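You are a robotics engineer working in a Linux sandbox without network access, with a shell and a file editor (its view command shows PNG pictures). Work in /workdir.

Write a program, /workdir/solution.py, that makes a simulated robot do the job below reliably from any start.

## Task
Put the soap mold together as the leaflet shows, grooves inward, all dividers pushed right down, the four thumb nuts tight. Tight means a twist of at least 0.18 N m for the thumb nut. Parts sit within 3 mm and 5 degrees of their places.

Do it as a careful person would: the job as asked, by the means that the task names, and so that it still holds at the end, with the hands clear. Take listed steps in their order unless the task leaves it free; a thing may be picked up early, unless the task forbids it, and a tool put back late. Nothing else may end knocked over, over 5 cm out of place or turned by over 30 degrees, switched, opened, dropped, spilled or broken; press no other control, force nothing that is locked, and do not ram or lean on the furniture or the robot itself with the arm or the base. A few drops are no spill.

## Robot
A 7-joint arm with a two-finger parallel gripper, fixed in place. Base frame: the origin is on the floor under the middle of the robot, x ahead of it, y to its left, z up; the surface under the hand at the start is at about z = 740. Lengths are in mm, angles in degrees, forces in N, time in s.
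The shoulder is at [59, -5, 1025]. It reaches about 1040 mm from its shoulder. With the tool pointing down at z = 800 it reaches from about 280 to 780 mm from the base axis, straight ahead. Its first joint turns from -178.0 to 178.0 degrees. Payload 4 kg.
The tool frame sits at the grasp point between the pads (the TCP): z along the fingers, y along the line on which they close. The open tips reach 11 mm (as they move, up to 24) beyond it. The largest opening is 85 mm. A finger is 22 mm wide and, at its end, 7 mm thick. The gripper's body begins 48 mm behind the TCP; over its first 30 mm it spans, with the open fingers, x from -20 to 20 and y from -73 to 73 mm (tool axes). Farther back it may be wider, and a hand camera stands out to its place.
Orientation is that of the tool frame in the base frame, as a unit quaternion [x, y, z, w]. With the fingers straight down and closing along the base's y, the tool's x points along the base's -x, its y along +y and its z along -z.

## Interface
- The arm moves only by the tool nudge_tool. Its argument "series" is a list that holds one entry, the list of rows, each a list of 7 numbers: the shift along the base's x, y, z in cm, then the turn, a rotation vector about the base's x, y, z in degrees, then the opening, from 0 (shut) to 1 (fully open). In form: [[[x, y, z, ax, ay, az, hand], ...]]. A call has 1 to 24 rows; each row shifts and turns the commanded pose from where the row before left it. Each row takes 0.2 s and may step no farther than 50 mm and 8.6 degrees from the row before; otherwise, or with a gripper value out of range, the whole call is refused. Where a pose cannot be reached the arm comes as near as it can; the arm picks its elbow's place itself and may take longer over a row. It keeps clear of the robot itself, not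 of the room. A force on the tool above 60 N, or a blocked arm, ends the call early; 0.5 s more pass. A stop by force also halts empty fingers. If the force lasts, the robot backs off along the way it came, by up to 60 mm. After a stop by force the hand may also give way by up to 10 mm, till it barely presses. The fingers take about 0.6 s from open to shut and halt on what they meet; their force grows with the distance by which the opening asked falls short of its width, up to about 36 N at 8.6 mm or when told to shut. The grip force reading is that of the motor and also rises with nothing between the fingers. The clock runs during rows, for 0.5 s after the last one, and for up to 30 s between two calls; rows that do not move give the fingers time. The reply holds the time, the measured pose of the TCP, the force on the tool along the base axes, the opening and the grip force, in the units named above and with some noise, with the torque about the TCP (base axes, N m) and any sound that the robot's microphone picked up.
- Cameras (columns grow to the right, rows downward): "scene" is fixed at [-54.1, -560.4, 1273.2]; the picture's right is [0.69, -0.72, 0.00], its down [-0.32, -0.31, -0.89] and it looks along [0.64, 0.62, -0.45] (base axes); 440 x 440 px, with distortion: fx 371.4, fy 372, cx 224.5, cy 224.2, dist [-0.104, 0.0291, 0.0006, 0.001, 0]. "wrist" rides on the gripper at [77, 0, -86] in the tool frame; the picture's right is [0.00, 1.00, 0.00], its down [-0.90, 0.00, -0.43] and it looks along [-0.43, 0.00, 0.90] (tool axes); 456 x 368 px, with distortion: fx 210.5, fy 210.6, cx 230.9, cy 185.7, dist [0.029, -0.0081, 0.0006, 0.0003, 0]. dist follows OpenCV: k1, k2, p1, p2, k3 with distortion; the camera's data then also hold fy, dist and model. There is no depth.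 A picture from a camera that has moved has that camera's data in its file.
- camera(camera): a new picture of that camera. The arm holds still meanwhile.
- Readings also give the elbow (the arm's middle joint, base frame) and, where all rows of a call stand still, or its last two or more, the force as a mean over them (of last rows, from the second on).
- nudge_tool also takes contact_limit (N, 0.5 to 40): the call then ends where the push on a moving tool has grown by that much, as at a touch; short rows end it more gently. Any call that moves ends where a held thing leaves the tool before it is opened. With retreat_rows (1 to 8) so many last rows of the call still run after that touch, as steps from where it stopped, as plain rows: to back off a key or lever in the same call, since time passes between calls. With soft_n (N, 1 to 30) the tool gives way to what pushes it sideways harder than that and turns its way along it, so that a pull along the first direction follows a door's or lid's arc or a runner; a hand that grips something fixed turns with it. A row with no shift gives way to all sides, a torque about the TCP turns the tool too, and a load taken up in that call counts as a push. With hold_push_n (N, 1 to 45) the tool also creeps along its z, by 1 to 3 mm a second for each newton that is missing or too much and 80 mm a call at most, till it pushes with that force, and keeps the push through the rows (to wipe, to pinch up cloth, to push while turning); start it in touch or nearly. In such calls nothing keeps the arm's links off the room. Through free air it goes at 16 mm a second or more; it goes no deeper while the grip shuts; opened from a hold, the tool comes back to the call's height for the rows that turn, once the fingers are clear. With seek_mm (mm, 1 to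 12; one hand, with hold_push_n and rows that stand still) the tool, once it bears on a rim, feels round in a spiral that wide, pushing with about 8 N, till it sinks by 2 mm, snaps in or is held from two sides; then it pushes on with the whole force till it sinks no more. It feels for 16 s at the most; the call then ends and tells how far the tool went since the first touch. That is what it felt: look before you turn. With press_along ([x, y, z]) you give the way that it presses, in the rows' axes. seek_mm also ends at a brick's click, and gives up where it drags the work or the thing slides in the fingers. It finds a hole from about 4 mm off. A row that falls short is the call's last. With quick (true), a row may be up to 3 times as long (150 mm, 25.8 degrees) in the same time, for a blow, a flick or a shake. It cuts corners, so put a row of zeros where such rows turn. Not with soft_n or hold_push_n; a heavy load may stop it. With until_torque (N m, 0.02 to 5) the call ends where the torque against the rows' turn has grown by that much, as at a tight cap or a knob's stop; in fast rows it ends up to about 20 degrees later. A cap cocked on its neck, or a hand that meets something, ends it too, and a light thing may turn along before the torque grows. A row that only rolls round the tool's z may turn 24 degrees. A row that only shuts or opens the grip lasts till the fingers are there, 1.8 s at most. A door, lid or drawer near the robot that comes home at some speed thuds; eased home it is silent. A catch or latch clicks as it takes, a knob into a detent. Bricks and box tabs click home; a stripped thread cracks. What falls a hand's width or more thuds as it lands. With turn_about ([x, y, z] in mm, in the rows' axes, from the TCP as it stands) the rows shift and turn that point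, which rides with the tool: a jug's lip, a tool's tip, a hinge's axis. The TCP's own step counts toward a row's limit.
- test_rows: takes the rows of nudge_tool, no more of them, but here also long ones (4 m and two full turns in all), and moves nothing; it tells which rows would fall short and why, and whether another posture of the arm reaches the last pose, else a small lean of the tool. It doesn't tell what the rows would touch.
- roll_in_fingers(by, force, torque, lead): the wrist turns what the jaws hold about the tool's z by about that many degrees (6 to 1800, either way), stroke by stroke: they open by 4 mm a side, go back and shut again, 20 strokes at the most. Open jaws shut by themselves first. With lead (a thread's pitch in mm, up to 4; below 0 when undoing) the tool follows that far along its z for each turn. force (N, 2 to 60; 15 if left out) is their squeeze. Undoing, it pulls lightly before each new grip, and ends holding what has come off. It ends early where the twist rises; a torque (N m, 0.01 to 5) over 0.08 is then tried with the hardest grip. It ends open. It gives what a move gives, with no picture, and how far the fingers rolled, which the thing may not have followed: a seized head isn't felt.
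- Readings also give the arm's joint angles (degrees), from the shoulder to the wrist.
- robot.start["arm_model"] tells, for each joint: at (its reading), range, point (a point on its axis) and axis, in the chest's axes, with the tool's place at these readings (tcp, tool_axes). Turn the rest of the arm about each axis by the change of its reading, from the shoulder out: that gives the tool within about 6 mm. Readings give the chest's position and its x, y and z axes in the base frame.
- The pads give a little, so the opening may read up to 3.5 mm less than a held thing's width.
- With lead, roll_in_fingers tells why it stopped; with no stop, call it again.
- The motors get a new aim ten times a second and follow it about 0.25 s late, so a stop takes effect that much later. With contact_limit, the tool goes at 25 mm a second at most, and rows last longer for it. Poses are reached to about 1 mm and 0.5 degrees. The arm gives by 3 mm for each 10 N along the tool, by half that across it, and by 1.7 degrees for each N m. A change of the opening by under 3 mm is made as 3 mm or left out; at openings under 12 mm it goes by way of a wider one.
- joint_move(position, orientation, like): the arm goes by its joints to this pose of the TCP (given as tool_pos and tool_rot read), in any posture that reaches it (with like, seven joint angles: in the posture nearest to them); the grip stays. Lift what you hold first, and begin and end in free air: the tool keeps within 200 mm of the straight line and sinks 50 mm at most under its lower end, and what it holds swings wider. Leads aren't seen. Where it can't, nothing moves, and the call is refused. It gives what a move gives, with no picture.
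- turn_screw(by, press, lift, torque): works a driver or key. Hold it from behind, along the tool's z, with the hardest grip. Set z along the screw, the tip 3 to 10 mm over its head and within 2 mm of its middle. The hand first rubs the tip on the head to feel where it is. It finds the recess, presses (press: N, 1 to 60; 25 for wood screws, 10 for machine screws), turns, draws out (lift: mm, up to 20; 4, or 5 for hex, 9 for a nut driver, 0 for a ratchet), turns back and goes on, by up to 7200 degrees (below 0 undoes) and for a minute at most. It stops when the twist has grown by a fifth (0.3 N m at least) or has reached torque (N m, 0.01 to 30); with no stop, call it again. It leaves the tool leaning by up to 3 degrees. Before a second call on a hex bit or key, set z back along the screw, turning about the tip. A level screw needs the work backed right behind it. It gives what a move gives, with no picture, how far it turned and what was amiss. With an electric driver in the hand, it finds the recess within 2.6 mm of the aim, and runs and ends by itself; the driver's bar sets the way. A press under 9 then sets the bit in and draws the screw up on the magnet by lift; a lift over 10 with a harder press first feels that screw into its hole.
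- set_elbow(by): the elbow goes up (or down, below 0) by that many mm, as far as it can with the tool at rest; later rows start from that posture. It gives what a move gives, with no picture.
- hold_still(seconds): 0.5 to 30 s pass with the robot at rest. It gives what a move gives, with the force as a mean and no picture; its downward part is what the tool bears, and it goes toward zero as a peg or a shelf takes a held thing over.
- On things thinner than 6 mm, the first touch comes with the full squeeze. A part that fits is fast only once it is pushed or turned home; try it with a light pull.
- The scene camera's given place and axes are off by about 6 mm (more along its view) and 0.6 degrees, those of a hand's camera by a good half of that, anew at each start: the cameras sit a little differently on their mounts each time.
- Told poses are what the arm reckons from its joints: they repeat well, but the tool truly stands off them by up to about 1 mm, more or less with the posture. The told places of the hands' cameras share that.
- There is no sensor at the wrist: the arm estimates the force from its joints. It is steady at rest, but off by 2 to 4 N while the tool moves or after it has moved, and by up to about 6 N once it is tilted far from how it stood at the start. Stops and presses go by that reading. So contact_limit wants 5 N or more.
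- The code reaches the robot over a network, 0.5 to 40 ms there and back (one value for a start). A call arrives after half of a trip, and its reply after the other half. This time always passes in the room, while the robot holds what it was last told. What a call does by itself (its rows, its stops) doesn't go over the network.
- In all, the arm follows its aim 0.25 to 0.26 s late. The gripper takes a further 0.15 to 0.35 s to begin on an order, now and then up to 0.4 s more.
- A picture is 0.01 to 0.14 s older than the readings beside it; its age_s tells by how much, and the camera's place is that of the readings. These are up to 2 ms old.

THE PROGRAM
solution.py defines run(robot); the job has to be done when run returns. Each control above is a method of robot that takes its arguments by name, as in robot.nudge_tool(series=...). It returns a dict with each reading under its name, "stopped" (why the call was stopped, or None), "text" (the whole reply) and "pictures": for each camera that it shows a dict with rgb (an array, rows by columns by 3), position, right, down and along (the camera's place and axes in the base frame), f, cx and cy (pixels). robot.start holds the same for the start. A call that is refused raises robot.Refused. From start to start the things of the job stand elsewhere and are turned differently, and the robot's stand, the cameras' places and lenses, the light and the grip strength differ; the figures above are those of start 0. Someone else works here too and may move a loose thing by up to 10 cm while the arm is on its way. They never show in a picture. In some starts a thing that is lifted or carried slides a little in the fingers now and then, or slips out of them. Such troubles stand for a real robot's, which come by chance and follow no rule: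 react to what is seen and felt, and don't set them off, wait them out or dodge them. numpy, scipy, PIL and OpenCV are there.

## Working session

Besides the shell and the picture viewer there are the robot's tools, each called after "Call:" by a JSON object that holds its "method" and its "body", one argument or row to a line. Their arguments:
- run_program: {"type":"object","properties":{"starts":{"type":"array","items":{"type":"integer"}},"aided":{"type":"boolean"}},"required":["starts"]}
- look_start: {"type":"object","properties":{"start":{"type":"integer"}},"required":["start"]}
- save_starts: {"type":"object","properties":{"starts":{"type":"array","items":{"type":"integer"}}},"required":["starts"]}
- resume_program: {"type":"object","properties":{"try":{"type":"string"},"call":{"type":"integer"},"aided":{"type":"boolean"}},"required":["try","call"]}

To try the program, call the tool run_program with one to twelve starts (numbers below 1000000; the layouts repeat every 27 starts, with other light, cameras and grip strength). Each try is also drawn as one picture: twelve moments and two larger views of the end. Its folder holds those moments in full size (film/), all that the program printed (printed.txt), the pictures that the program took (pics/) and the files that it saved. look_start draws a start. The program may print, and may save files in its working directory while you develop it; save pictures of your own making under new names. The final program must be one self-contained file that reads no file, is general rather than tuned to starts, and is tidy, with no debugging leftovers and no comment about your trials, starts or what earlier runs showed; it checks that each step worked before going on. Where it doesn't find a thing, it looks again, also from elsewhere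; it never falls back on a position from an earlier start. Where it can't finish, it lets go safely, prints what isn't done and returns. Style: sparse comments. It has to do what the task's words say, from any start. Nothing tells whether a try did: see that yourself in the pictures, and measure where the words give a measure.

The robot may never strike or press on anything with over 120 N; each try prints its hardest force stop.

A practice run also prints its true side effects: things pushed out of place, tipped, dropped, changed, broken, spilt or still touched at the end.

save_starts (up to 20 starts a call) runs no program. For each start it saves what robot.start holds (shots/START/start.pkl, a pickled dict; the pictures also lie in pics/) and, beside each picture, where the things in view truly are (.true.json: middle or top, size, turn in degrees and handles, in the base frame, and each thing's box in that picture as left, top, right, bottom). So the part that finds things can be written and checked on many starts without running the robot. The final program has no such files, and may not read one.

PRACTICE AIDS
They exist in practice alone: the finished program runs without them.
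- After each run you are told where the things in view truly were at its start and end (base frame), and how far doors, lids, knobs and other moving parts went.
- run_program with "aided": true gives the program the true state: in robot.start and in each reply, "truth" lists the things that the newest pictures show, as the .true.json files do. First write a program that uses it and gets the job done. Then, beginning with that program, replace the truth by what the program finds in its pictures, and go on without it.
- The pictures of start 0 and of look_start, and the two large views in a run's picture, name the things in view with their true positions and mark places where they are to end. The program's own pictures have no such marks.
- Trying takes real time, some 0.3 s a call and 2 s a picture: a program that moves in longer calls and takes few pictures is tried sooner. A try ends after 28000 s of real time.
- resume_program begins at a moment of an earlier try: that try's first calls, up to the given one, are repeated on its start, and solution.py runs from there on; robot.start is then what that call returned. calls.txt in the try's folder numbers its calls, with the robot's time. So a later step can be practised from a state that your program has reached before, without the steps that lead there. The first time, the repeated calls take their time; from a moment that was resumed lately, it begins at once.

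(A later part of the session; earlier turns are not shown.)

```bash
cd /workdir && ls && wc -l src/*.py && cat dev/mk.sh
```

```text
__pycache__
dev
pics
runs
shots
solution.py
src
src_013
src_014
start0
v
   68 src/00_head.py
  145 src/10_shapes.py
  185 src/20_vision.py
  166 src/30_search.py
  133 src/40_arm.py
   72 src/45_grasp.py
  817 src/50_job.py
 1586 total
#!/bin/bash
cd /workdir; cat src/[0-8]*.py dev/dbg.py "$@" > solution.py; python3 -m py_compile solution.py
```

```bash
cd /workdir && cat src/00_head.py src/10_shapes.py src/20_vision.py
```

```text
"""Assembles the soap mold: sides, ends, long dividers, cross dividers, battens, thumb nuts.

Parts are found with the wrist camera by fitting their edge models. Lengths are in mm, angles in
degrees, poses are 4 x 4 matrices in the base frame.
"""
from itertools import product

import cv2
import numpy as np
from scipy.ndimage import gaussian_filter1d
from scipy.spatial.transform import Rotation

X, Y, Z = np.eye(3)


def turn(vector):
    return Rotation.from_rotvec(np.asarray(vector, float), degrees=True).as_matrix()


def rotvec(R):
    return Rotation.from_matrix(R[:3, :3]).as_rotvec(degrees=True)


def pose(p=(0, 0, 0), R=np.eye(3)):
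    T = np.eye(4)
    T[:3, :3], T[:3, 3] = R, p
    return T


def flat(x, y, z, yaw=0.0):
    return pose((x, y, z), turn(Z * yaw))


def inv(T):
    return pose(-T[:3, :3].T @ T[:3, 3], T[:3, :3].T)


def apply(T, points):
    return np.asarray(points, float) @ T[:3, :3].T + T[:3, 3]


def shifted(T, by):
    return pose(T[:3, 3] + by, T[:3, :3])


def heading(v):
    return float(np.degrees(np.arctan2(v[1], v[0])))


def yaw_of(T):
    return heading(T[:3, 0])


def tilt_of(T):
    return float(np.degrees(np.arccos(np.clip(T[2, 2], -1, 1))))


def wrap(angle):
    return (angle + 180) % 360 - 180


def norm(v):
    return float(np.linalg.norm(v))


def unit(v):
    return v / np.maximum(np.linalg.norm(v, axis=-1, keepdims=True), 1e-9)


# ---------------------------------------------------------------- shapes
# A part's origin is the middle of its underside; x runs along it and its grooves face +y.

TABLE_Z, BOARD_Z = 740.0, 749.0
BASE_H, WALL_H, BATTEN_H, NUT_H = 18.0, 45.0, 10.0, 15.0
STUD_X, STUD_Y, STUD_TOP = 129.5, 92.0, 88.0
STUD_STEPS = np.array([STUD_TOP, 69.0])
END_X, LONG_Y, CROSS_X = 115.3, 28.0, 56.0
NUT_R, COLLAR_R, COLLAR_H = 13.7, 7.8, 4.2
LINER = (220.4, 164.4)
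STUDS = [(sx * STUD_X, sy * STUD_Y) for sx in (-1, 1) for sy in (-1, 1)]


class Shape:
    """Points on a part's edges with their directions, and boxes that stand for its bulk."""

    def __init__(self, name, length, width, height):
        self.name, self.length, self.width, self.height = name, length, width, height
        self.points, self.tangents = np.zeros((0, 3)), np.zeros((0, 3))
        self.tags, self.boxes, self.barrels = np.zeros(0, 'U6'), np.zeros((0, 2, 3)), []

    def add(self, points, tangents, tag):
        self.points = np.vstack([self.points, points])
        self.tangents = np.vstack([self.tangents, tangents])
        self.tags = np.append(self.tags, [tag] * len(points))

    def line(self, a, b, tag):
        a, b = np.array(a, float), np.array(b, float)
        size = norm(b - a)
        count = max(2, int(size / 2 if size < 12 else 3 + size / 5))
        margin = min(1.5, 0.35 * size) / size
        self.add(a + np.linspace(margin, 1 - margin, count)[:, None] * (b - a),
                 np.tile((b - a) / size, (count, 1)), tag)

    def loop(self, corners, z, tag):
        for a, b in zip(corners, corners[1:] + corners[:1]):
            self.line((*a, z), (*b, z), tag)

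    def circle(self, x, y, z, radius, count, tag):
        a = np.arange(count) * 2 * np.pi / count
        self.add(np.c_[x + radius * np.cos(a), y + radius * np.sin(a), 0 * a + z],
                 np.c_[-np.sin(a), np.cos(a), 0 * a], tag)

    def prism(self, corners, height):
        self.loop(corners, height, 'top')
        self.loop(corners, 0.0, 'foot')
        for c in corners:
            self.line((*c, 0), (*c, height), 'post')

    def box(self, x0, x1, y0, y1, z0, z1):
        self.boxes = np.r_[self.boxes, [[[x0, y0, z0], [x1, y1, z1]]]]


def rectangle(length, width):
    x, y = length / 2, width / 2
    return [(-x, -y), (x, -y), (x, y), (-x, y)]


def spans(length, gaps, gap):
    cuts = [-length / 2] + [g + s * gap / 2 for g in gaps for s in (-1, 1)] + [length / 2]
    return list(zip(cuts[::2], cuts[1::2]))


def grooved_board(name, length, width, at, groove, depth, hole=0.0, hole_at=STUD_X):
    s, y = Shape(name, length, width, WALL_H), width / 2
    corners = rectangle(length, width)[:3]
    for g in (at, -at):
        corners += [(g + groove / 2, y), (g + groove / 2, y - depth),
                    (g - groove / 2, y - depth), (g - groove / 2, y)]
    s.prism(corners + [(-length / 2, y)], WALL_H)
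    s.box(-length / 2, length / 2, -y, y - depth, 0, WALL_H)
    for a, b in spans(length, (-at, at), groove):
        s.box(a, b, -y, y, 0, WALL_H)
    for x in (-hole_at, hole_at) if hole else ():
        s.circle(x, 0, WALL_H, hole / 2, 16, 'hole')
    return s


def divider(name, length, slots, upward, slot=4.6, width=4.0):
    s, y, half = Shape(name, length, width, WALL_H), width / 2, WALL_H / 2
    cut, whole = (WALL_H, 0.0) if upward else (0.0, WALL_H)
    s.loop(rectangle(length, width), whole, 'foot' if upward else 'top')
    s.box(-length / 2, length / 2, -y, y, min(whole, half), max(whole, half))
    for a, b in spans(length, slots, slot):
        corners = [(a, -y), (b, -y), (b, y), (a, y)]
        s.loop(corners, cut, 'top' if upward else 'foot')
        s.box(a, b, -y, y, 0, WALL_H)
        for c in corners:
            s.line((*c, cut), (*c, whole if abs(c[0]) == length / 2 else half), 'post')
    return s


def batten_shape(hole=8.0, hole_at=STUD_Y, length=204.0, width=34.0):
    s = Shape('batten', length, width, BATTEN_H)
    s.prism(rectangle(length, width), BATTEN_H)
    s.box(-length / 2, length / 2, -width / 2, width / 2, 0, BATTEN_H)
    for x in (-hole_at, hole_at):
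        s.circle(x, 0, BATTEN_H, hole / 2, 16, 'hole')
    return s


def base_shape(liner=LINER, liner_z=BASE_H + 0.2, stud_x=STUD_X, stud_y=STUD_Y, top=STUD_TOP):
    s = Shape('base', 300.0, 204.0, BASE_H)
    s.prism(rectangle(300.0, 204.0), BASE_H)
    s.box(-150, 150, -102, 102, 0, BASE_H)
    s.loop(rectangle(*liner), liner_z, 'liner')
    s.barrels = [(sx * stud_x, sy * stud_y, 3.0, top - 24, top - 3) for sx in (-1, 1) for sy in (-1, 1)]
    return s


def nut_shape(hole=3.0):
    s = Shape('nut', 2 * NUT_R, 2 * NUT_R, NUT_H)
    for z, radius in ((0, hole), (0, COLLAR_R), (COLLAR_H, COLLAR_R), (COLLAR_H, NUT_R), (NUT_H, NUT_R), (NUT_H, hole)):
        s.circle(0, 0, z, radius, 6 + int(2 * radius), 'rim')
    s.barrels = [(0, 0, NUT_R, COLLAR_H + 1.5, NUT_H - 1.5)]
    for a in np.radians([15, 30, 45, 60, 75]):
        for radius, z0, z1 in ((COLLAR_R, 0, COLLAR_H + 0.2), (NUT_R, COLLAR_H, NUT_H)):
            s.box(-radius * np.cos(a), radius * np.cos(a), -radius * np.sin(a), radius * np.sin(a), z0, z1)
    return s


def blocks(name, boxes):
    s = Shape(name, 0, 0, 0)
    for x0, x1, y0, y1, z0, z1 in boxes:
        s.box(x0, x1, y0, y1, z0, z1)
        s.loop([(x0, y0), (x1, y0), (x1, y1), (x0, y1)], z1, 'top')
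    return s


# in the frame of the board's top, whose y points away from the robot
BOARD = blocks('board', [(-440, 440, -170, 170, TABLE_Z - BOARD_Z, 0)])
RACKS = blocks('racks', [(x0, x1, s * y - 8, s * y + 8, 0, 13) for x0, x1, y in ((180, 372, 68), (-375, -290, 60))
                         for s in (-1, 1)])
RACK_SLOTS = {'end': (-355, -310), 'long divider': (200, 238), 'cross divider': (276, 314, 352)}
TABLE_AREA = (-560, -222, 600, 195)
POSTS = blocks('studs', [(x - 3, x + 3, y - 3, y + 3, 0, STUD_TOP) for x, y in STUDS])
BASE = base_shape()
SIDE = grooved_board('side', 300.0, 20.0, END_X, 11.2, 5.0, hole=8.0)
END = grooved_board('end', 173.0, 10.0, LONG_Y, 5.0, 3.5)
LONG = divider('long divider', 226.0, (-CROSS_X, 0, CROSS_X), True)
CROSS = divider('cross divider', 162.0, (-LONG_Y, LONG_Y), False)
BATTEN = batten_shape()
NUT = nut_shape()


# ---------------------------------------------------------------- edge fitting

VIEW_ERROR = np.array([0.3, 0.3, 0.3, 0.05, 0.05, 0.05])
FIXED = np.zeros(6)


def tip_length(opening):
    """How far the fingertips reach beyond the TCP at this opening."""
    return float(np.interp(opening, [0, 20, 40, 60, 85], [24.3, 23.6, 21.8, 18.4, 11.0]))


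def gripper_shape(opening):
    s, y, tip = Shape('gripper', 0, 0, 0), opening / 2, tip_length(opening)
    for side in (-1, 1):
        s.box(-13.5, 13.5, *sorted((side * (y - 1.5), side * (y + 11))), -50, tip + 2)
        s.box(-13.5, 13.5, *sorted((side * (y - 1.5), side * (y + 19))), -50, tip - 12)
        s.box(-22, 22, *sorted((side * (y - 6), side * 85)), -100, tip - 36)
    s.box(-22, 22, -55, 55, -120, -46)
    return s


class Part:
    def __init__(self, shape, T):
        self.shape, self.T = shape, T
        self.support, self.seen, self.spread = 0.0, 0, np.full(6, np.inf)
        self.merit, self.slack = 0.0, FIXED


class View:
    """A wrist picture, taken with the hand at `hand` and the camera at `mount` on the hand."""

    def __init__(self, picture, hand, opening, mount):
        self.hand, self.mount, self.carried = hand, mount, []
        self.focal = np.array([picture['f'], picture.get('fy', picture['f'])])
        self.centre = np.array([picture['cx'], picture['cy']])
        self.dist = np.array(picture.get('dist', np.zeros(5)), float)
        self.rgb = np.asarray(picture['rgb'], np.float32)
        self.gripper = gripper_shape(opening)
        self.soft = cv2.GaussianBlur(self.rgb, (3, 3), 0.6)

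    @property
    def eye(self):
        return self.hand @ self.mount

    def project(self, points):
        """Pixels of these points, and which of them lie in the picture."""
        c = apply(inv(self.eye), points)
        depth = np.maximum(c[..., 2], 1.0)
        x, y = np.clip(c[..., 0] / depth, -1.5, 1.5), np.clip(c[..., 1] / depth, -1.5, 1.5)
        k1, k2, p1, p2, k3 = self.dist
        r = x * x + y * y
        g = 1 + r * (k1 + r * (k2 + r * k3))
        uv = np.stack([x * g + 2 * p1 * x * y + p2 * (r + 2 * x * x),
                       y * g + p1 * (r + 2 * y * y) + 2 * p2 * x * y], -1) * self.focal + self.centre
        size = np.array(self.rgb.shape[1::-1])
        return uv, (c[..., 2] > 25) & (uv > 4).all(-1) & (uv < size - 5).all(-1)

    def hidden(self, points, parts):
        eye, out = self.eye[:3, 3], np.zeros(len(points), bool)
        for shape, T in [(p.shape, p.T) for p in parts + self.carried] + [(self.gripper, self.hand)] if len(points) else ():
            start, ends = (eye - T[:3, 3]) @ T[:3, :3], (points - T[:3, 3]) @ T[:3, :3]
            low, high = shape.boxes[:, 0] + 0.1, shape.boxes[:, 1] - 0.1
            if ((np.maximum(start, ends.max(0)) < low.min(0)) | (np.minimum(start, ends.min(0)) > high.max(0))).any():
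                continue
            ray = (ends - start + 1e-9).T[:, None]
            a, b = (low - start).T[..., None] / ray, (high - start).T[..., None] / ray
            enter, leave = np.minimum(a, b).max(0), np.maximum(a, b).min(0)
            out |= ((enter < leave) & (enter < 1) & (leave > 0)).any(0)
        return out

    def colours(self, points, parts):
        """The colours at those of the points that are in sight."""
        uv, seen = self.project(points)
        u, v = np.round(uv[seen & ~self.hidden(points, parts)]).astype(int).T
        return self.soft[v, u]

    def outline(self, part, scene):
        """The part's visible edge points: own coordinates, directions, pixels and pixel normals."""
        s, eye = part.shape, apply(inv(part.T), self.eye[:3, 3])
        points, tangents = [s.points], [s.tangents]
        for x, y, radius, z0, z1 in s.barrels:
            across = np.cross(unit(np.array([x - eye[0], y - eye[1], 0])), Z) * radius
            axis = np.linspace((x, y, z0), (x, y, z1), 6)
            points += [axis - across, axis + across]
            tangents += [np.tile(Z, (12, 1))]
        points, tangents = np.vstack(points), np.vstack(tangents)
        world = apply(part.T, points)
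        uv, keep = self.project(world)
        keep[keep] = ~self.hidden(world[keep], [part] + [p for p in scene if p is not part])
        points, tangents, uv = points[keep], tangents[keep], uv[keep]
        along = self.project(apply(part.T, points + 0.2 * tangents))[0] - uv
        keep = np.linalg.norm(along, axis=1) > 0.03
        return points[keep], tangents[keep], uv[keep], unit(along[keep])[:, ::-1] * [1, -1]

    def edges(self, uv, normal, reach):
        """Offset and relative strength of the colour edge nearest to each pixel along its normal."""
        steps = np.arange(-reach - 2, reach + 2.01, 0.5)
        along = normal[:, ::-1] * [-1, 1]
        profile = 0
        for side in (-1, 0, 1):
            at = (uv + side * along)[:, None] + normal[:, None] * steps[:, None]
            profile = profile + cv2.remap(self.rgb, at.astype(np.float32), None, cv2.INTER_CUBIC,
                                          borderMode=cv2.BORDER_REPLICATE) / 3
        slope = 2 * np.linalg.norm(gaussian_filter1d(profile, 1.3, axis=1, order=1, mode='nearest'), axis=2)
        peak = (slope >= np.roll(slope, 1, 1)) & (slope > np.roll(slope, -1, 1)) & (np.abs(steps) <= reach)
        merit = np.minimum(slope, 30) * peak * np.exp(-(steps / reach) ** 2)
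        i, k = np.clip(merit.argmax(1), 1, len(steps) - 2), np.arange(len(uv))
        a, b, c = slope[k, i - 1], slope[k, i], slope[k, i + 1]
        offset = steps[i] + 0.25 * np.clip((a - c) / np.minimum(a - 2 * b + c, -1e-6), -1, 1)
        return offset, b * peak[k, i] / (3 + 0.02 * profile[k, i].mean(1))


def crowded(uv, normal):
    """Edge points that lie too near to a parallel edge to be told from it."""
    d = uv[:, None] - uv[None]
    across = np.abs((d * normal[:, None]).sum(2))
    return ((across > 0.5) & (across < 2.8) & ((d ** 2).sum(2) < 36) & (np.abs(normal @ normal.T) > 0.98)).any(1)


def twist(x):
    return pose(x[:3], turn(x[3:]))


def untwist(T):
    return np.r_[T[:3, 3], rotvec(T)]


def lever(gradient, points):
    return np.c_[gradient, np.radians(np.cross(points, gradient))]


def fit(views, parts, slack, scene=(), reaches=(6, 4, 2.5, 2, 1.5, 1.5), view_error=VIEW_ERROR, mount_error=FIXED):
    """Moves the parts (and the views, a little) until the model edges lie on the pictures' edges.

    slack holds the deviations to expect of a part along and about its own axes. With mount_error
    the camera's mount, which all views share, is corrected as well.
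    """
    scene = list(parts) + [p for p in scene if p not in parts]
    n, m = len(parts), len(views)
    sigma = np.r_[np.broadcast_to(slack, (n, 6)).ravel(), np.tile(view_error, m), mount_error] + 1e-4
    first, told, mount = [p.T for p in parts], [v.hand for v in views], views[0].mount
    told_mount = mount.copy()
    for reach in reaches:
        found = []
        for j, view in enumerate(views):
            for i, part in enumerate(parts):
                points, tangents, uv, normal = view.outline(part, scene)
                if len(points):
                    offset, strength = view.edges(uv, normal, reach)
                    found.append((i, j, points, np.abs(tangents).argmax(1), normal, uv + normal * offset[:, None],
                                  np.where(crowded(uv, normal), 0.1, 1), strength))
        for _ in range(3):
            state = np.concatenate([untwist(inv(a) @ p.T) for a, p in zip(first, parts)]
                                   + [untwist(inv(a) @ v.hand) for a, v in zip(told, views)]
                                   + [untwist(inv(told_mount) @ mount)])
            H, g = np.diag(sigma ** -2), state / sigma ** 2
            seen, good = np.zeros((n, 3)), np.zeros((n, 3))
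            for i, j, points, axis, normal, edge, weight, strength in found:
                view, T = views[j], parts[i].T
                world = apply(T, points)
                miss = ((view.project(world)[0] - edge) * normal).sum(1)
                c = apply(inv(view.eye), world)
                slope = np.c_[normal, -(normal * c[:, :2]).sum(1) / c[:, 2]] * view.focal[0] / c[:, 2:]
                out = slope @ view.eye[:3, :3].T
                J = np.c_[lever(out @ T[:3, :3], points),
                          -lever(out @ view.hand[:3, :3], apply(inv(view.hand), world)), -lever(slope, c)]
                w = weight * np.clip(strength - 0.6, 0, 1.5) / (1 + (miss / max(0.3, reach / 4)) ** 2) ** 2 / 0.24
                at = np.r_[6 * i:6 * i + 6, 6 * (n + j):6 * (n + j) + 6, 6 * (n + m):6 * (n + m) + 6]
                H[np.ix_(at, at)] += J.T @ (J * w[:, None])
                g[at] += J.T @ (w * miss)
                seen[i] += np.bincount(axis, weight, 3)
                good[i] += np.bincount(axis, weight * (np.abs(miss) < 0.75) * (strength > 0.8), 3)
            step = -np.linalg.solve(H, g).reshape(-1, 6)
            mount[:] = mount @ twist(step[-1])
            for part, x in zip(parts, step):
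                part.T = part.T @ twist(x)
            for view, x in zip(views, step[n:]):
                view.hand = view.hand @ twist(x)
    spread = np.sqrt(np.diag(np.linalg.inv(H))).reshape(-1, 6)
    for i, part in enumerate(parts):
        share = np.sqrt(seen[i]) + 1e-6
        part.seen, part.spread = int(seen[i].sum()), spread[i]
        part.support = float((good[i] / share).sum() / share.sum())
```

```bash
cd /workdir && cat src/30_search.py src/40_arm.py
```

```text
# ---------------------------------------------------------------- searching

CELL = 2.0
WORK_AREA = (280.0, -600.0, 960.0, 800.0)
# log(green / red), log(blue / green), least and greatest brightness
COLOURS = {BASE: (-0.02, -0.04, 150, 999), SIDE: (-0.38, -0.47, 45, 170), END: (-0.38, -0.47, 45, 170),
           LONG: (-0.01, -0.03, 110, 999), CROSS: (0.16, 0.07, 70, 999), BATTEN: (-0.28, -0.23, 25, 190),
           NUT: (0.0, 0.0, 0, 100)}


def likeness(rgb, shape):
    warm, yellow, darkest, lightest = COLOURS[shape]
    r, g, b = cv2.split(cv2.log(rgb + 4))
    light = rgb.mean(2)
    return (np.exp(-((g - r - warm) / 0.16) ** 2 - ((b - g - yellow) / 0.18) ** 2)
            * np.clip(np.minimum(light - darkest, lightest - light) / 20 + 1, 0, 1))


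class Plan:
    """The views laid into one level plane: where they agree on edges and on a part's colour."""

    def __init__(self, views, shape, z, area):
        self.corner = np.array(area[:2])
        x, y = np.meshgrid(*[np.arange(a, b, 4 * CELL) + 2 * CELL for a, b in zip(area, area[2:])], indexing='ij')
        grid, size = np.stack([x, y, 0 * x + z], -1), (4 * x.shape[1], 4 * x.shape[0])
        total, count = np.zeros((3, *size[::-1]), np.float32), 1e-3
        for view in views:
            uv, seen = view.project(grid)
            seen[seen] = ~view.hidden(grid[seen], [])
            if not seen.any():
                continue
            seen = cv2.resize(seen.astype(np.float32), size) > 0.9
            rgb = cv2.remap(view.soft, cv2.resize(uv.astype(np.float32), size), None, cv2.INTER_LINEAR)
            gx, gy = (cv2.Sobel(cv2.log(rgb + 12), -1, *d, scale=1 / 8) for d in ((0, 1), (1, 0)))
            xx, yy, xy = (cv2.GaussianBlur(cv2.transform(m, np.ones((1, 3))), (3, 3), 0)
                          for m in (gx * gx, gy * gy, gx * gy))
            total += np.array([(yy - xx) / (xx + yy + 0.004), -2 * xy / (xx + yy + 0.004), likeness(rgb, shape)]) * seen
            count = count + seen.astype(np.float32)
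        self.margin = int((shape.length / 2 + 30) / CELL)
        self.cos, self.sin, self.colour = np.pad(total / count, [(0, 0)] + [(self.margin,) * 2] * 2, 'edge')
        self.size = total.shape[1:]

    def mean(self, layer, offsets):
        """For each cell, the mean of the layer at these offsets from it."""
        out = np.zeros(self.size, np.float32)
        for i, j in np.round(np.asarray(offsets) / CELL).astype(int) + self.margin:
            out += layer[i:i + self.size[0], j:j + self.size[1]]
        return out / len(offsets)

    def peaks(self, score, count, least, apart):
        for _ in range(count):
            cell = np.unravel_index(score.argmax(), score.shape)
            if score[cell] < least:
                return
            yield cell, self.corner + (np.array(cell) + 0.5) * CELL
            cv2.circle(score, (int(cell[1]), int(cell[0])), int(apart / CELL), 0, -1)

    def rectangles(self, length, width, count):
        """Middles and headings of the best matches to a rectangle."""
        along, across = np.linspace(-0.5, 0.5, 10) * (length - 8), np.array([-0.3, 0.3]) * width
        flanks = [(u, s * width / 2) for u in along for s in (-1, 1)]
        tips = [(s * length / 2, v) for v in across for s in (-1, 1)]
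        beyond = [(s * (length / 2 + 10), v) for v in across for s in (-1, 1)]
        face = [(u, across[i % 2] * (width > 8)) for i, u in enumerate(along)]
        best, yaws = np.zeros(self.size, np.float32), np.zeros(self.size, np.float32)
        for yaw in np.linspace(0, 180, int(length / 3), endpoint=False):
            R, a = turn(Z * yaw)[:2, :2].T, np.radians(2 * yaw)
            edge = self.cos * np.float32(np.cos(a)) + self.sin * np.float32(np.sin(a))
            score = (np.maximum(self.mean(edge, flanks @ R) - 0.15 * self.mean(edge, tips @ R), 0)
                     * (self.mean(self.colour, face @ R) - 0.15 * self.mean(self.colour, beyond @ R)))
            yaws[score > best] = yaw
            best = np.maximum(best, score)
        return [(*xy, yaws[cell]) for cell, xy in self.peaks(best, count, 0.12, 24)]

    def discs(self, radius, count):
        ring = np.c_[np.cos(np.arange(12) * np.pi / 6), np.sin(np.arange(12) * np.pi / 6)]
        inside = self.mean(self.colour, np.r_[ring[::2] * 0.4 * radius, ring * 0.7 * radius])
        score = inside - 1.2 * self.mean(self.colour, ring * (radius + 12))
        return [(*xy, 0.0) for _, xy in self.peaks(score, count, 0.2, 1.7 * radius)]


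HALF_TURN = flat(0, 0, 0, 180)
# rough height of the top of a loose part, and how loosely it may lie (mm and degrees)
RESTING = {SIDE: (792.0, (6, 6, 5, 2, 2, 3)), END: (793.0, (6, 6, 4, 1.5, 1.5, 3)),
           LONG: (794.0, (6, 3, 2, 1, 1, 3)), CROSS: (794.0, (6, 3, 2, 1, 1, 3)),
           BATTEN: (755.0, (8, 8, 6, 12, 4, 4)), NUT: (760.0, (5, 5, 6, 20, 20, 0))}


def around(point, reach):
    return (point[0] - reach, point[1] - reach, point[0] + reach, point[1] + reach)


def middle(part):
    return apply(part.T, (0, 0, part.shape.height / 2))


def gap(points, part):
    """Distances of these points from the part's bulk."""
    local, boxes = apply(inv(part.T), points)[..., None, :], part.shape.boxes
    return np.linalg.norm(np.maximum(np.maximum(boxes[:, 0] - local, local - boxes[:, 1]), 0), axis=-1).min(-1)


def overlap(a, b):
    spine = np.linspace((-0.45, 0, 0.5), (0.45, 0, 0.5), 15) * (a.shape.length, 0, a.shape.height)
    return (gap(apply(a.T, spine), b) < 0.25 * a.shape.width + 1).sum() > 1


def nut_rests(nut, floor):
    """The ways in which a nut may lie about here: pose, slack, and whether that is square to the floor."""
    x, y, z = middle(nut)

    def lying(height, way, tilt):
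        return pose((x, y, height), turn(Z * way) @ turn(Y * tilt)) @ flat(0, 0, -NUT_H / 2)

    level = floor((x, y))
    return ([(lying(level + NUT_H / 2, 0, tilt), (4, 4, 0.2, 0.3, 0.3, 0), True) for tilt in (0, 180)]
            + [(lying(level + NUT_R - 0.3, way, 90), (0.3, 4, 4, 20, 1, 0), True) for way in range(0, 360, 45)]
            + [(nut.T, RESTING[NUT][1], False)]
            + [(lying(BOARD_Z + 3, way, tilt), RESTING[NUT][1], False) for tilt in (25, 155) for way in range(0, 360, 90)])


def refine(part, views, scene, floor):
    """Fits a loose part, trying the ways round that a rough search can't tell apart."""
    shape, tries = part.shape, []
    starts = [(part.T @ R, RESTING[shape][1], False) for R in [pose(), HALF_TURN][:1 + (shape in (SIDE, END))]]
    for T, slack, square in nut_rests(part, floor) if shape is NUT else starts:
        tries.append(Part(shape, T))
        fit(views, tries[-1:], slack, scene, (4, 2.5, 1.5, 1.5), FIXED)
        tries[-1].slack, tries[-1].merit = slack, tries[-1].support + 0.11 * square
        if tries[-1].merit > 1:
            break
    return max(tries, key=lambda p: p.merit)


def find(shape, views, area, scene, floor, count):
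    """The likeliest loose parts of this shape in the area, the best first. Nothing in scene is found."""
    z = RESTING[shape][0]
    plan = Plan(views, shape, z, area)
    known = sum(p.shape is shape for p in scene)
    guesses = (plan.discs(NUT_R, count + known + 4) if shape is NUT
               else plan.rectangles(shape.length, shape.width, count + known + 3))
    found = []
    guesses = [Part(shape, flat(x, y, z - shape.height, yaw)) for x, y, yaw in guesses]
    for rank, part in enumerate(g for g in guesses if not any(overlap(g, p) for p in scene)):
        part = refine(part, views, scene + [p for p in found if not overlap(part, p)], floor)
        part.merit = part.support - rank * (0.1 if shape is NUT else 0.02)
        log('    cand', describe(part))  #DBG
        if part.support > 0.4 and part.seen > 25 and not any(overlap(part, p) for p in scene):
            rivals = [p for p in found if overlap(part, p)]
            if all(part.merit > p.merit for p in rivals):
                found = [p for p in found if p not in rivals] + [part]
    return sorted(found, key=lambda p: -p.merit)[:count]


def merged(parts):
    """One rigid part, in the frame of the first, for parts that stand square to it."""
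    whole = Shape('mold', 300.0, 204.0, STUD_TOP)
    for part in parts:
        T, s = inv(parts[0].T) @ part.T, part.shape
        whole.add(apply(T, s.points), s.tangents @ T[:3, :3].T, '')
        whole.barrels += [(*apply(T, (x, y, 0))[:2], r, z0 + T[2, 3], z1 + T[2, 3]) for x, y, r, z0, z1 in s.barrels]
        boxes = np.sort(apply(T, s.boxes), axis=1)
        whole.boxes = np.r_[whole.boxes, boxes + [[0.3], [-0.3]]]
    return Part(whole, parts[0].T)

# ---------------------------------------------------------------- arm

DOWN = np.diag([1.0, -1.0, -1.0])
SHOULDER = np.array([60.0, 0.0, 1025.0])
UPPER_ARM, FOREARM, WRIST_TO_TCP = 420.8, 314.3, 309.5
FULL_OPENING = 85.0
ROW_UNITS = np.array([10, 10, 10, 1, 1, 1])


class Trouble(Exception):
    """A step did not work."""


class Dropped(Trouble):
    """A part has left the fingers."""


def aim(p, side=0.0, lean=0.0):
    """A hand pose pointing down with its camera toward heading `side`, leaning toward the camera."""
    return pose(p, turn(Z * side) @ turn(-Y * lean) @ DOWN)


def wrist_of(T):
    return T[:3, 3] - WRIST_TO_TCP * T[:3, 2] - SHOULDER


def lean_and_roll(T):
    """The hand's lean as a rotation vector, and its roll measured from the arm's own heading."""
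    axis = np.cross(-Z, T[:3, 2])
    lean = unit(axis) * np.degrees(np.arctan2(norm(axis), -T[2, 2]))
    return lean, wrap(heading(turn(-lean) @ T[:3, 0]) - heading(wrist_of(T)))


def reachable(T, stretch=726.0):
    w = wrist_of(T)
    return 255 < norm(w) < stretch and norm(w[:2]) > 150 and abs(lean_and_roll(T)[1]) < 160


def elbow_up(T):
    """Joint angles near those that reach T with the elbow on top."""
    w = wrist_of(T)
    d = min(norm(w), UPPER_ARM + FOREARM - 1)
    bend = 180 - np.degrees(np.arccos((UPPER_ARM ** 2 + FOREARM ** 2 - d * d) / (2 * UPPER_ARM * FOREARM)))
    raise_ = np.degrees(np.arccos((UPPER_ARM ** 2 + d * d - FOREARM ** 2) / (2 * UPPER_ARM * d)))
    upper = 90 - np.degrees(np.arcsin(w[2] / norm(w))) - raise_
    lean, roll = lean_and_roll(T)
    return [float(a) for a in (heading(w), upper, 0, bend, 0, 180 - upper - bend - norm(lean), roll)]


def difference(A, B):
    return np.r_[B[:3, 3] - A[:3, 3], rotvec(B[:3, :3] @ A[:3, :3].T)]


def between(A, B, step, angle=8.0):
    """Poses from A to B, easing in and out; the wrist never rolls through its stop."""
    (lean_a, roll_a), (lean_b, roll_b) = lean_and_roll(A), lean_and_roll(B)
    side_a, side_b = roll_a + heading(wrist_of(A)), roll_b + heading(wrist_of(B))
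    size = max(norm(B[:3, 3] - A[:3, 3]) / step, (norm(lean_b - lean_a) + abs(side_b - side_a)) / angle)
    count = max(1, int(np.ceil(size)))
    paces = np.r_[0.5, np.ones(count - 1), 0.5] if count > 1 else np.ones(1)
    return [pose(A[:3, 3] + s * (B[:3, 3] - A[:3, 3]),
                 turn(lean_a + s * (lean_b - lean_a)) @ turn(Z * (side_a + s * (side_b - side_a))) @ DOWN)
            for s in np.cumsum(paces) / paces.sum()]


class Arm:
    def __init__(self, robot):
        self.robot, self.reading = robot, robot.start
        self.asked = FULL_OPENING
        self.aimed = self.T
        picture = robot.start['pictures']['wrist']
        u, _, vt = np.linalg.svd(np.array([picture[k] for k in ('right', 'down', 'along')], float).T)
        self.mount = inv(self.T) @ pose(picture['position'], u @ vt)

    @property
    def T(self):
        return pose(self.reading['tool_pos'], Rotation.from_quat(self.reading['tool_rot']).as_matrix())

    @property
    def opening(self):
        return self.reading['grip_width']

    @property
    def force(self):
        return np.array(self.reading['contact_force'])

    def look(self):
        return View(self.robot.camera(camera='wrist')['pictures']['wrist'], self.T, self.opening, self.mount)

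    def follow(self, path, **options):
        """Runs through these poses, one a row; tells why the arm was stopped, if it was."""
        for i in range(0, len(path), 24):
            rows = []
            for T in path[i:i + 24]:
                row = np.round(difference(self.aimed, T) / ROW_UNITS, 2)
                self.aimed = pose(self.aimed[:3, 3] + 10 * row[:3], turn(row[3:]) @ self.aimed[:3, :3])
                rows.append([float(v) for v in (*row, self.asked / FULL_OPENING)])
            self.reading = self.robot.nudge_tool(series=[rows], **options)
            if self.reading['stopped']:
                self.aimed = self.T
                if 'left the tool' in self.reading['stopped']:
                    raise Dropped('a part slipped out of the fingers')
                return self.reading['stopped']
        return None

    def move(self, *goals, step=45.0, **options):
        path = [self.aimed]
        for goal in goals:
            path += between(path[-1], goal, step)
        return self.follow(path[1:], **options)

    def slide(self, by, step=45.0, **options):
        return self.move(shifted(self.aimed, by), step=step, **options)

    def grip(self, opening):
        self.asked = float(np.clip(opening, 0, FULL_OPENING))
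        self.follow([self.aimed])

    def roll(self, by, torque):
        """Screws what is between the fingers; gives the angle rolled and whether it came to the torque."""
        self.reading = self.robot.roll_in_fingers(by=by, force=15, torque=torque, lead=float(np.sign(by)))
        self.aimed, self.asked = self.T, self.opening
        log('  roll', by, self.reading['fingers rolled'], self.reading['stopped'], self.T[:3, 3], lean_and_roll(self.T)[1])  #DBG
        return self.reading['fingers rolled'], 'torque' in (self.reading['stopped'] or '')

    def unfold(self, T):
        """Goes to T by the joints, into the posture with the elbow on top."""
        self.reading = self.robot.joint_move(
            position=[float(v) for v in T[:3, 3]], like=elbow_up(T),
            orientation=[float(v) for v in Rotation.from_matrix(T[:3, :3]).as_quat()])
        self.aimed = self.T if self.reading['stopped'] else T
```

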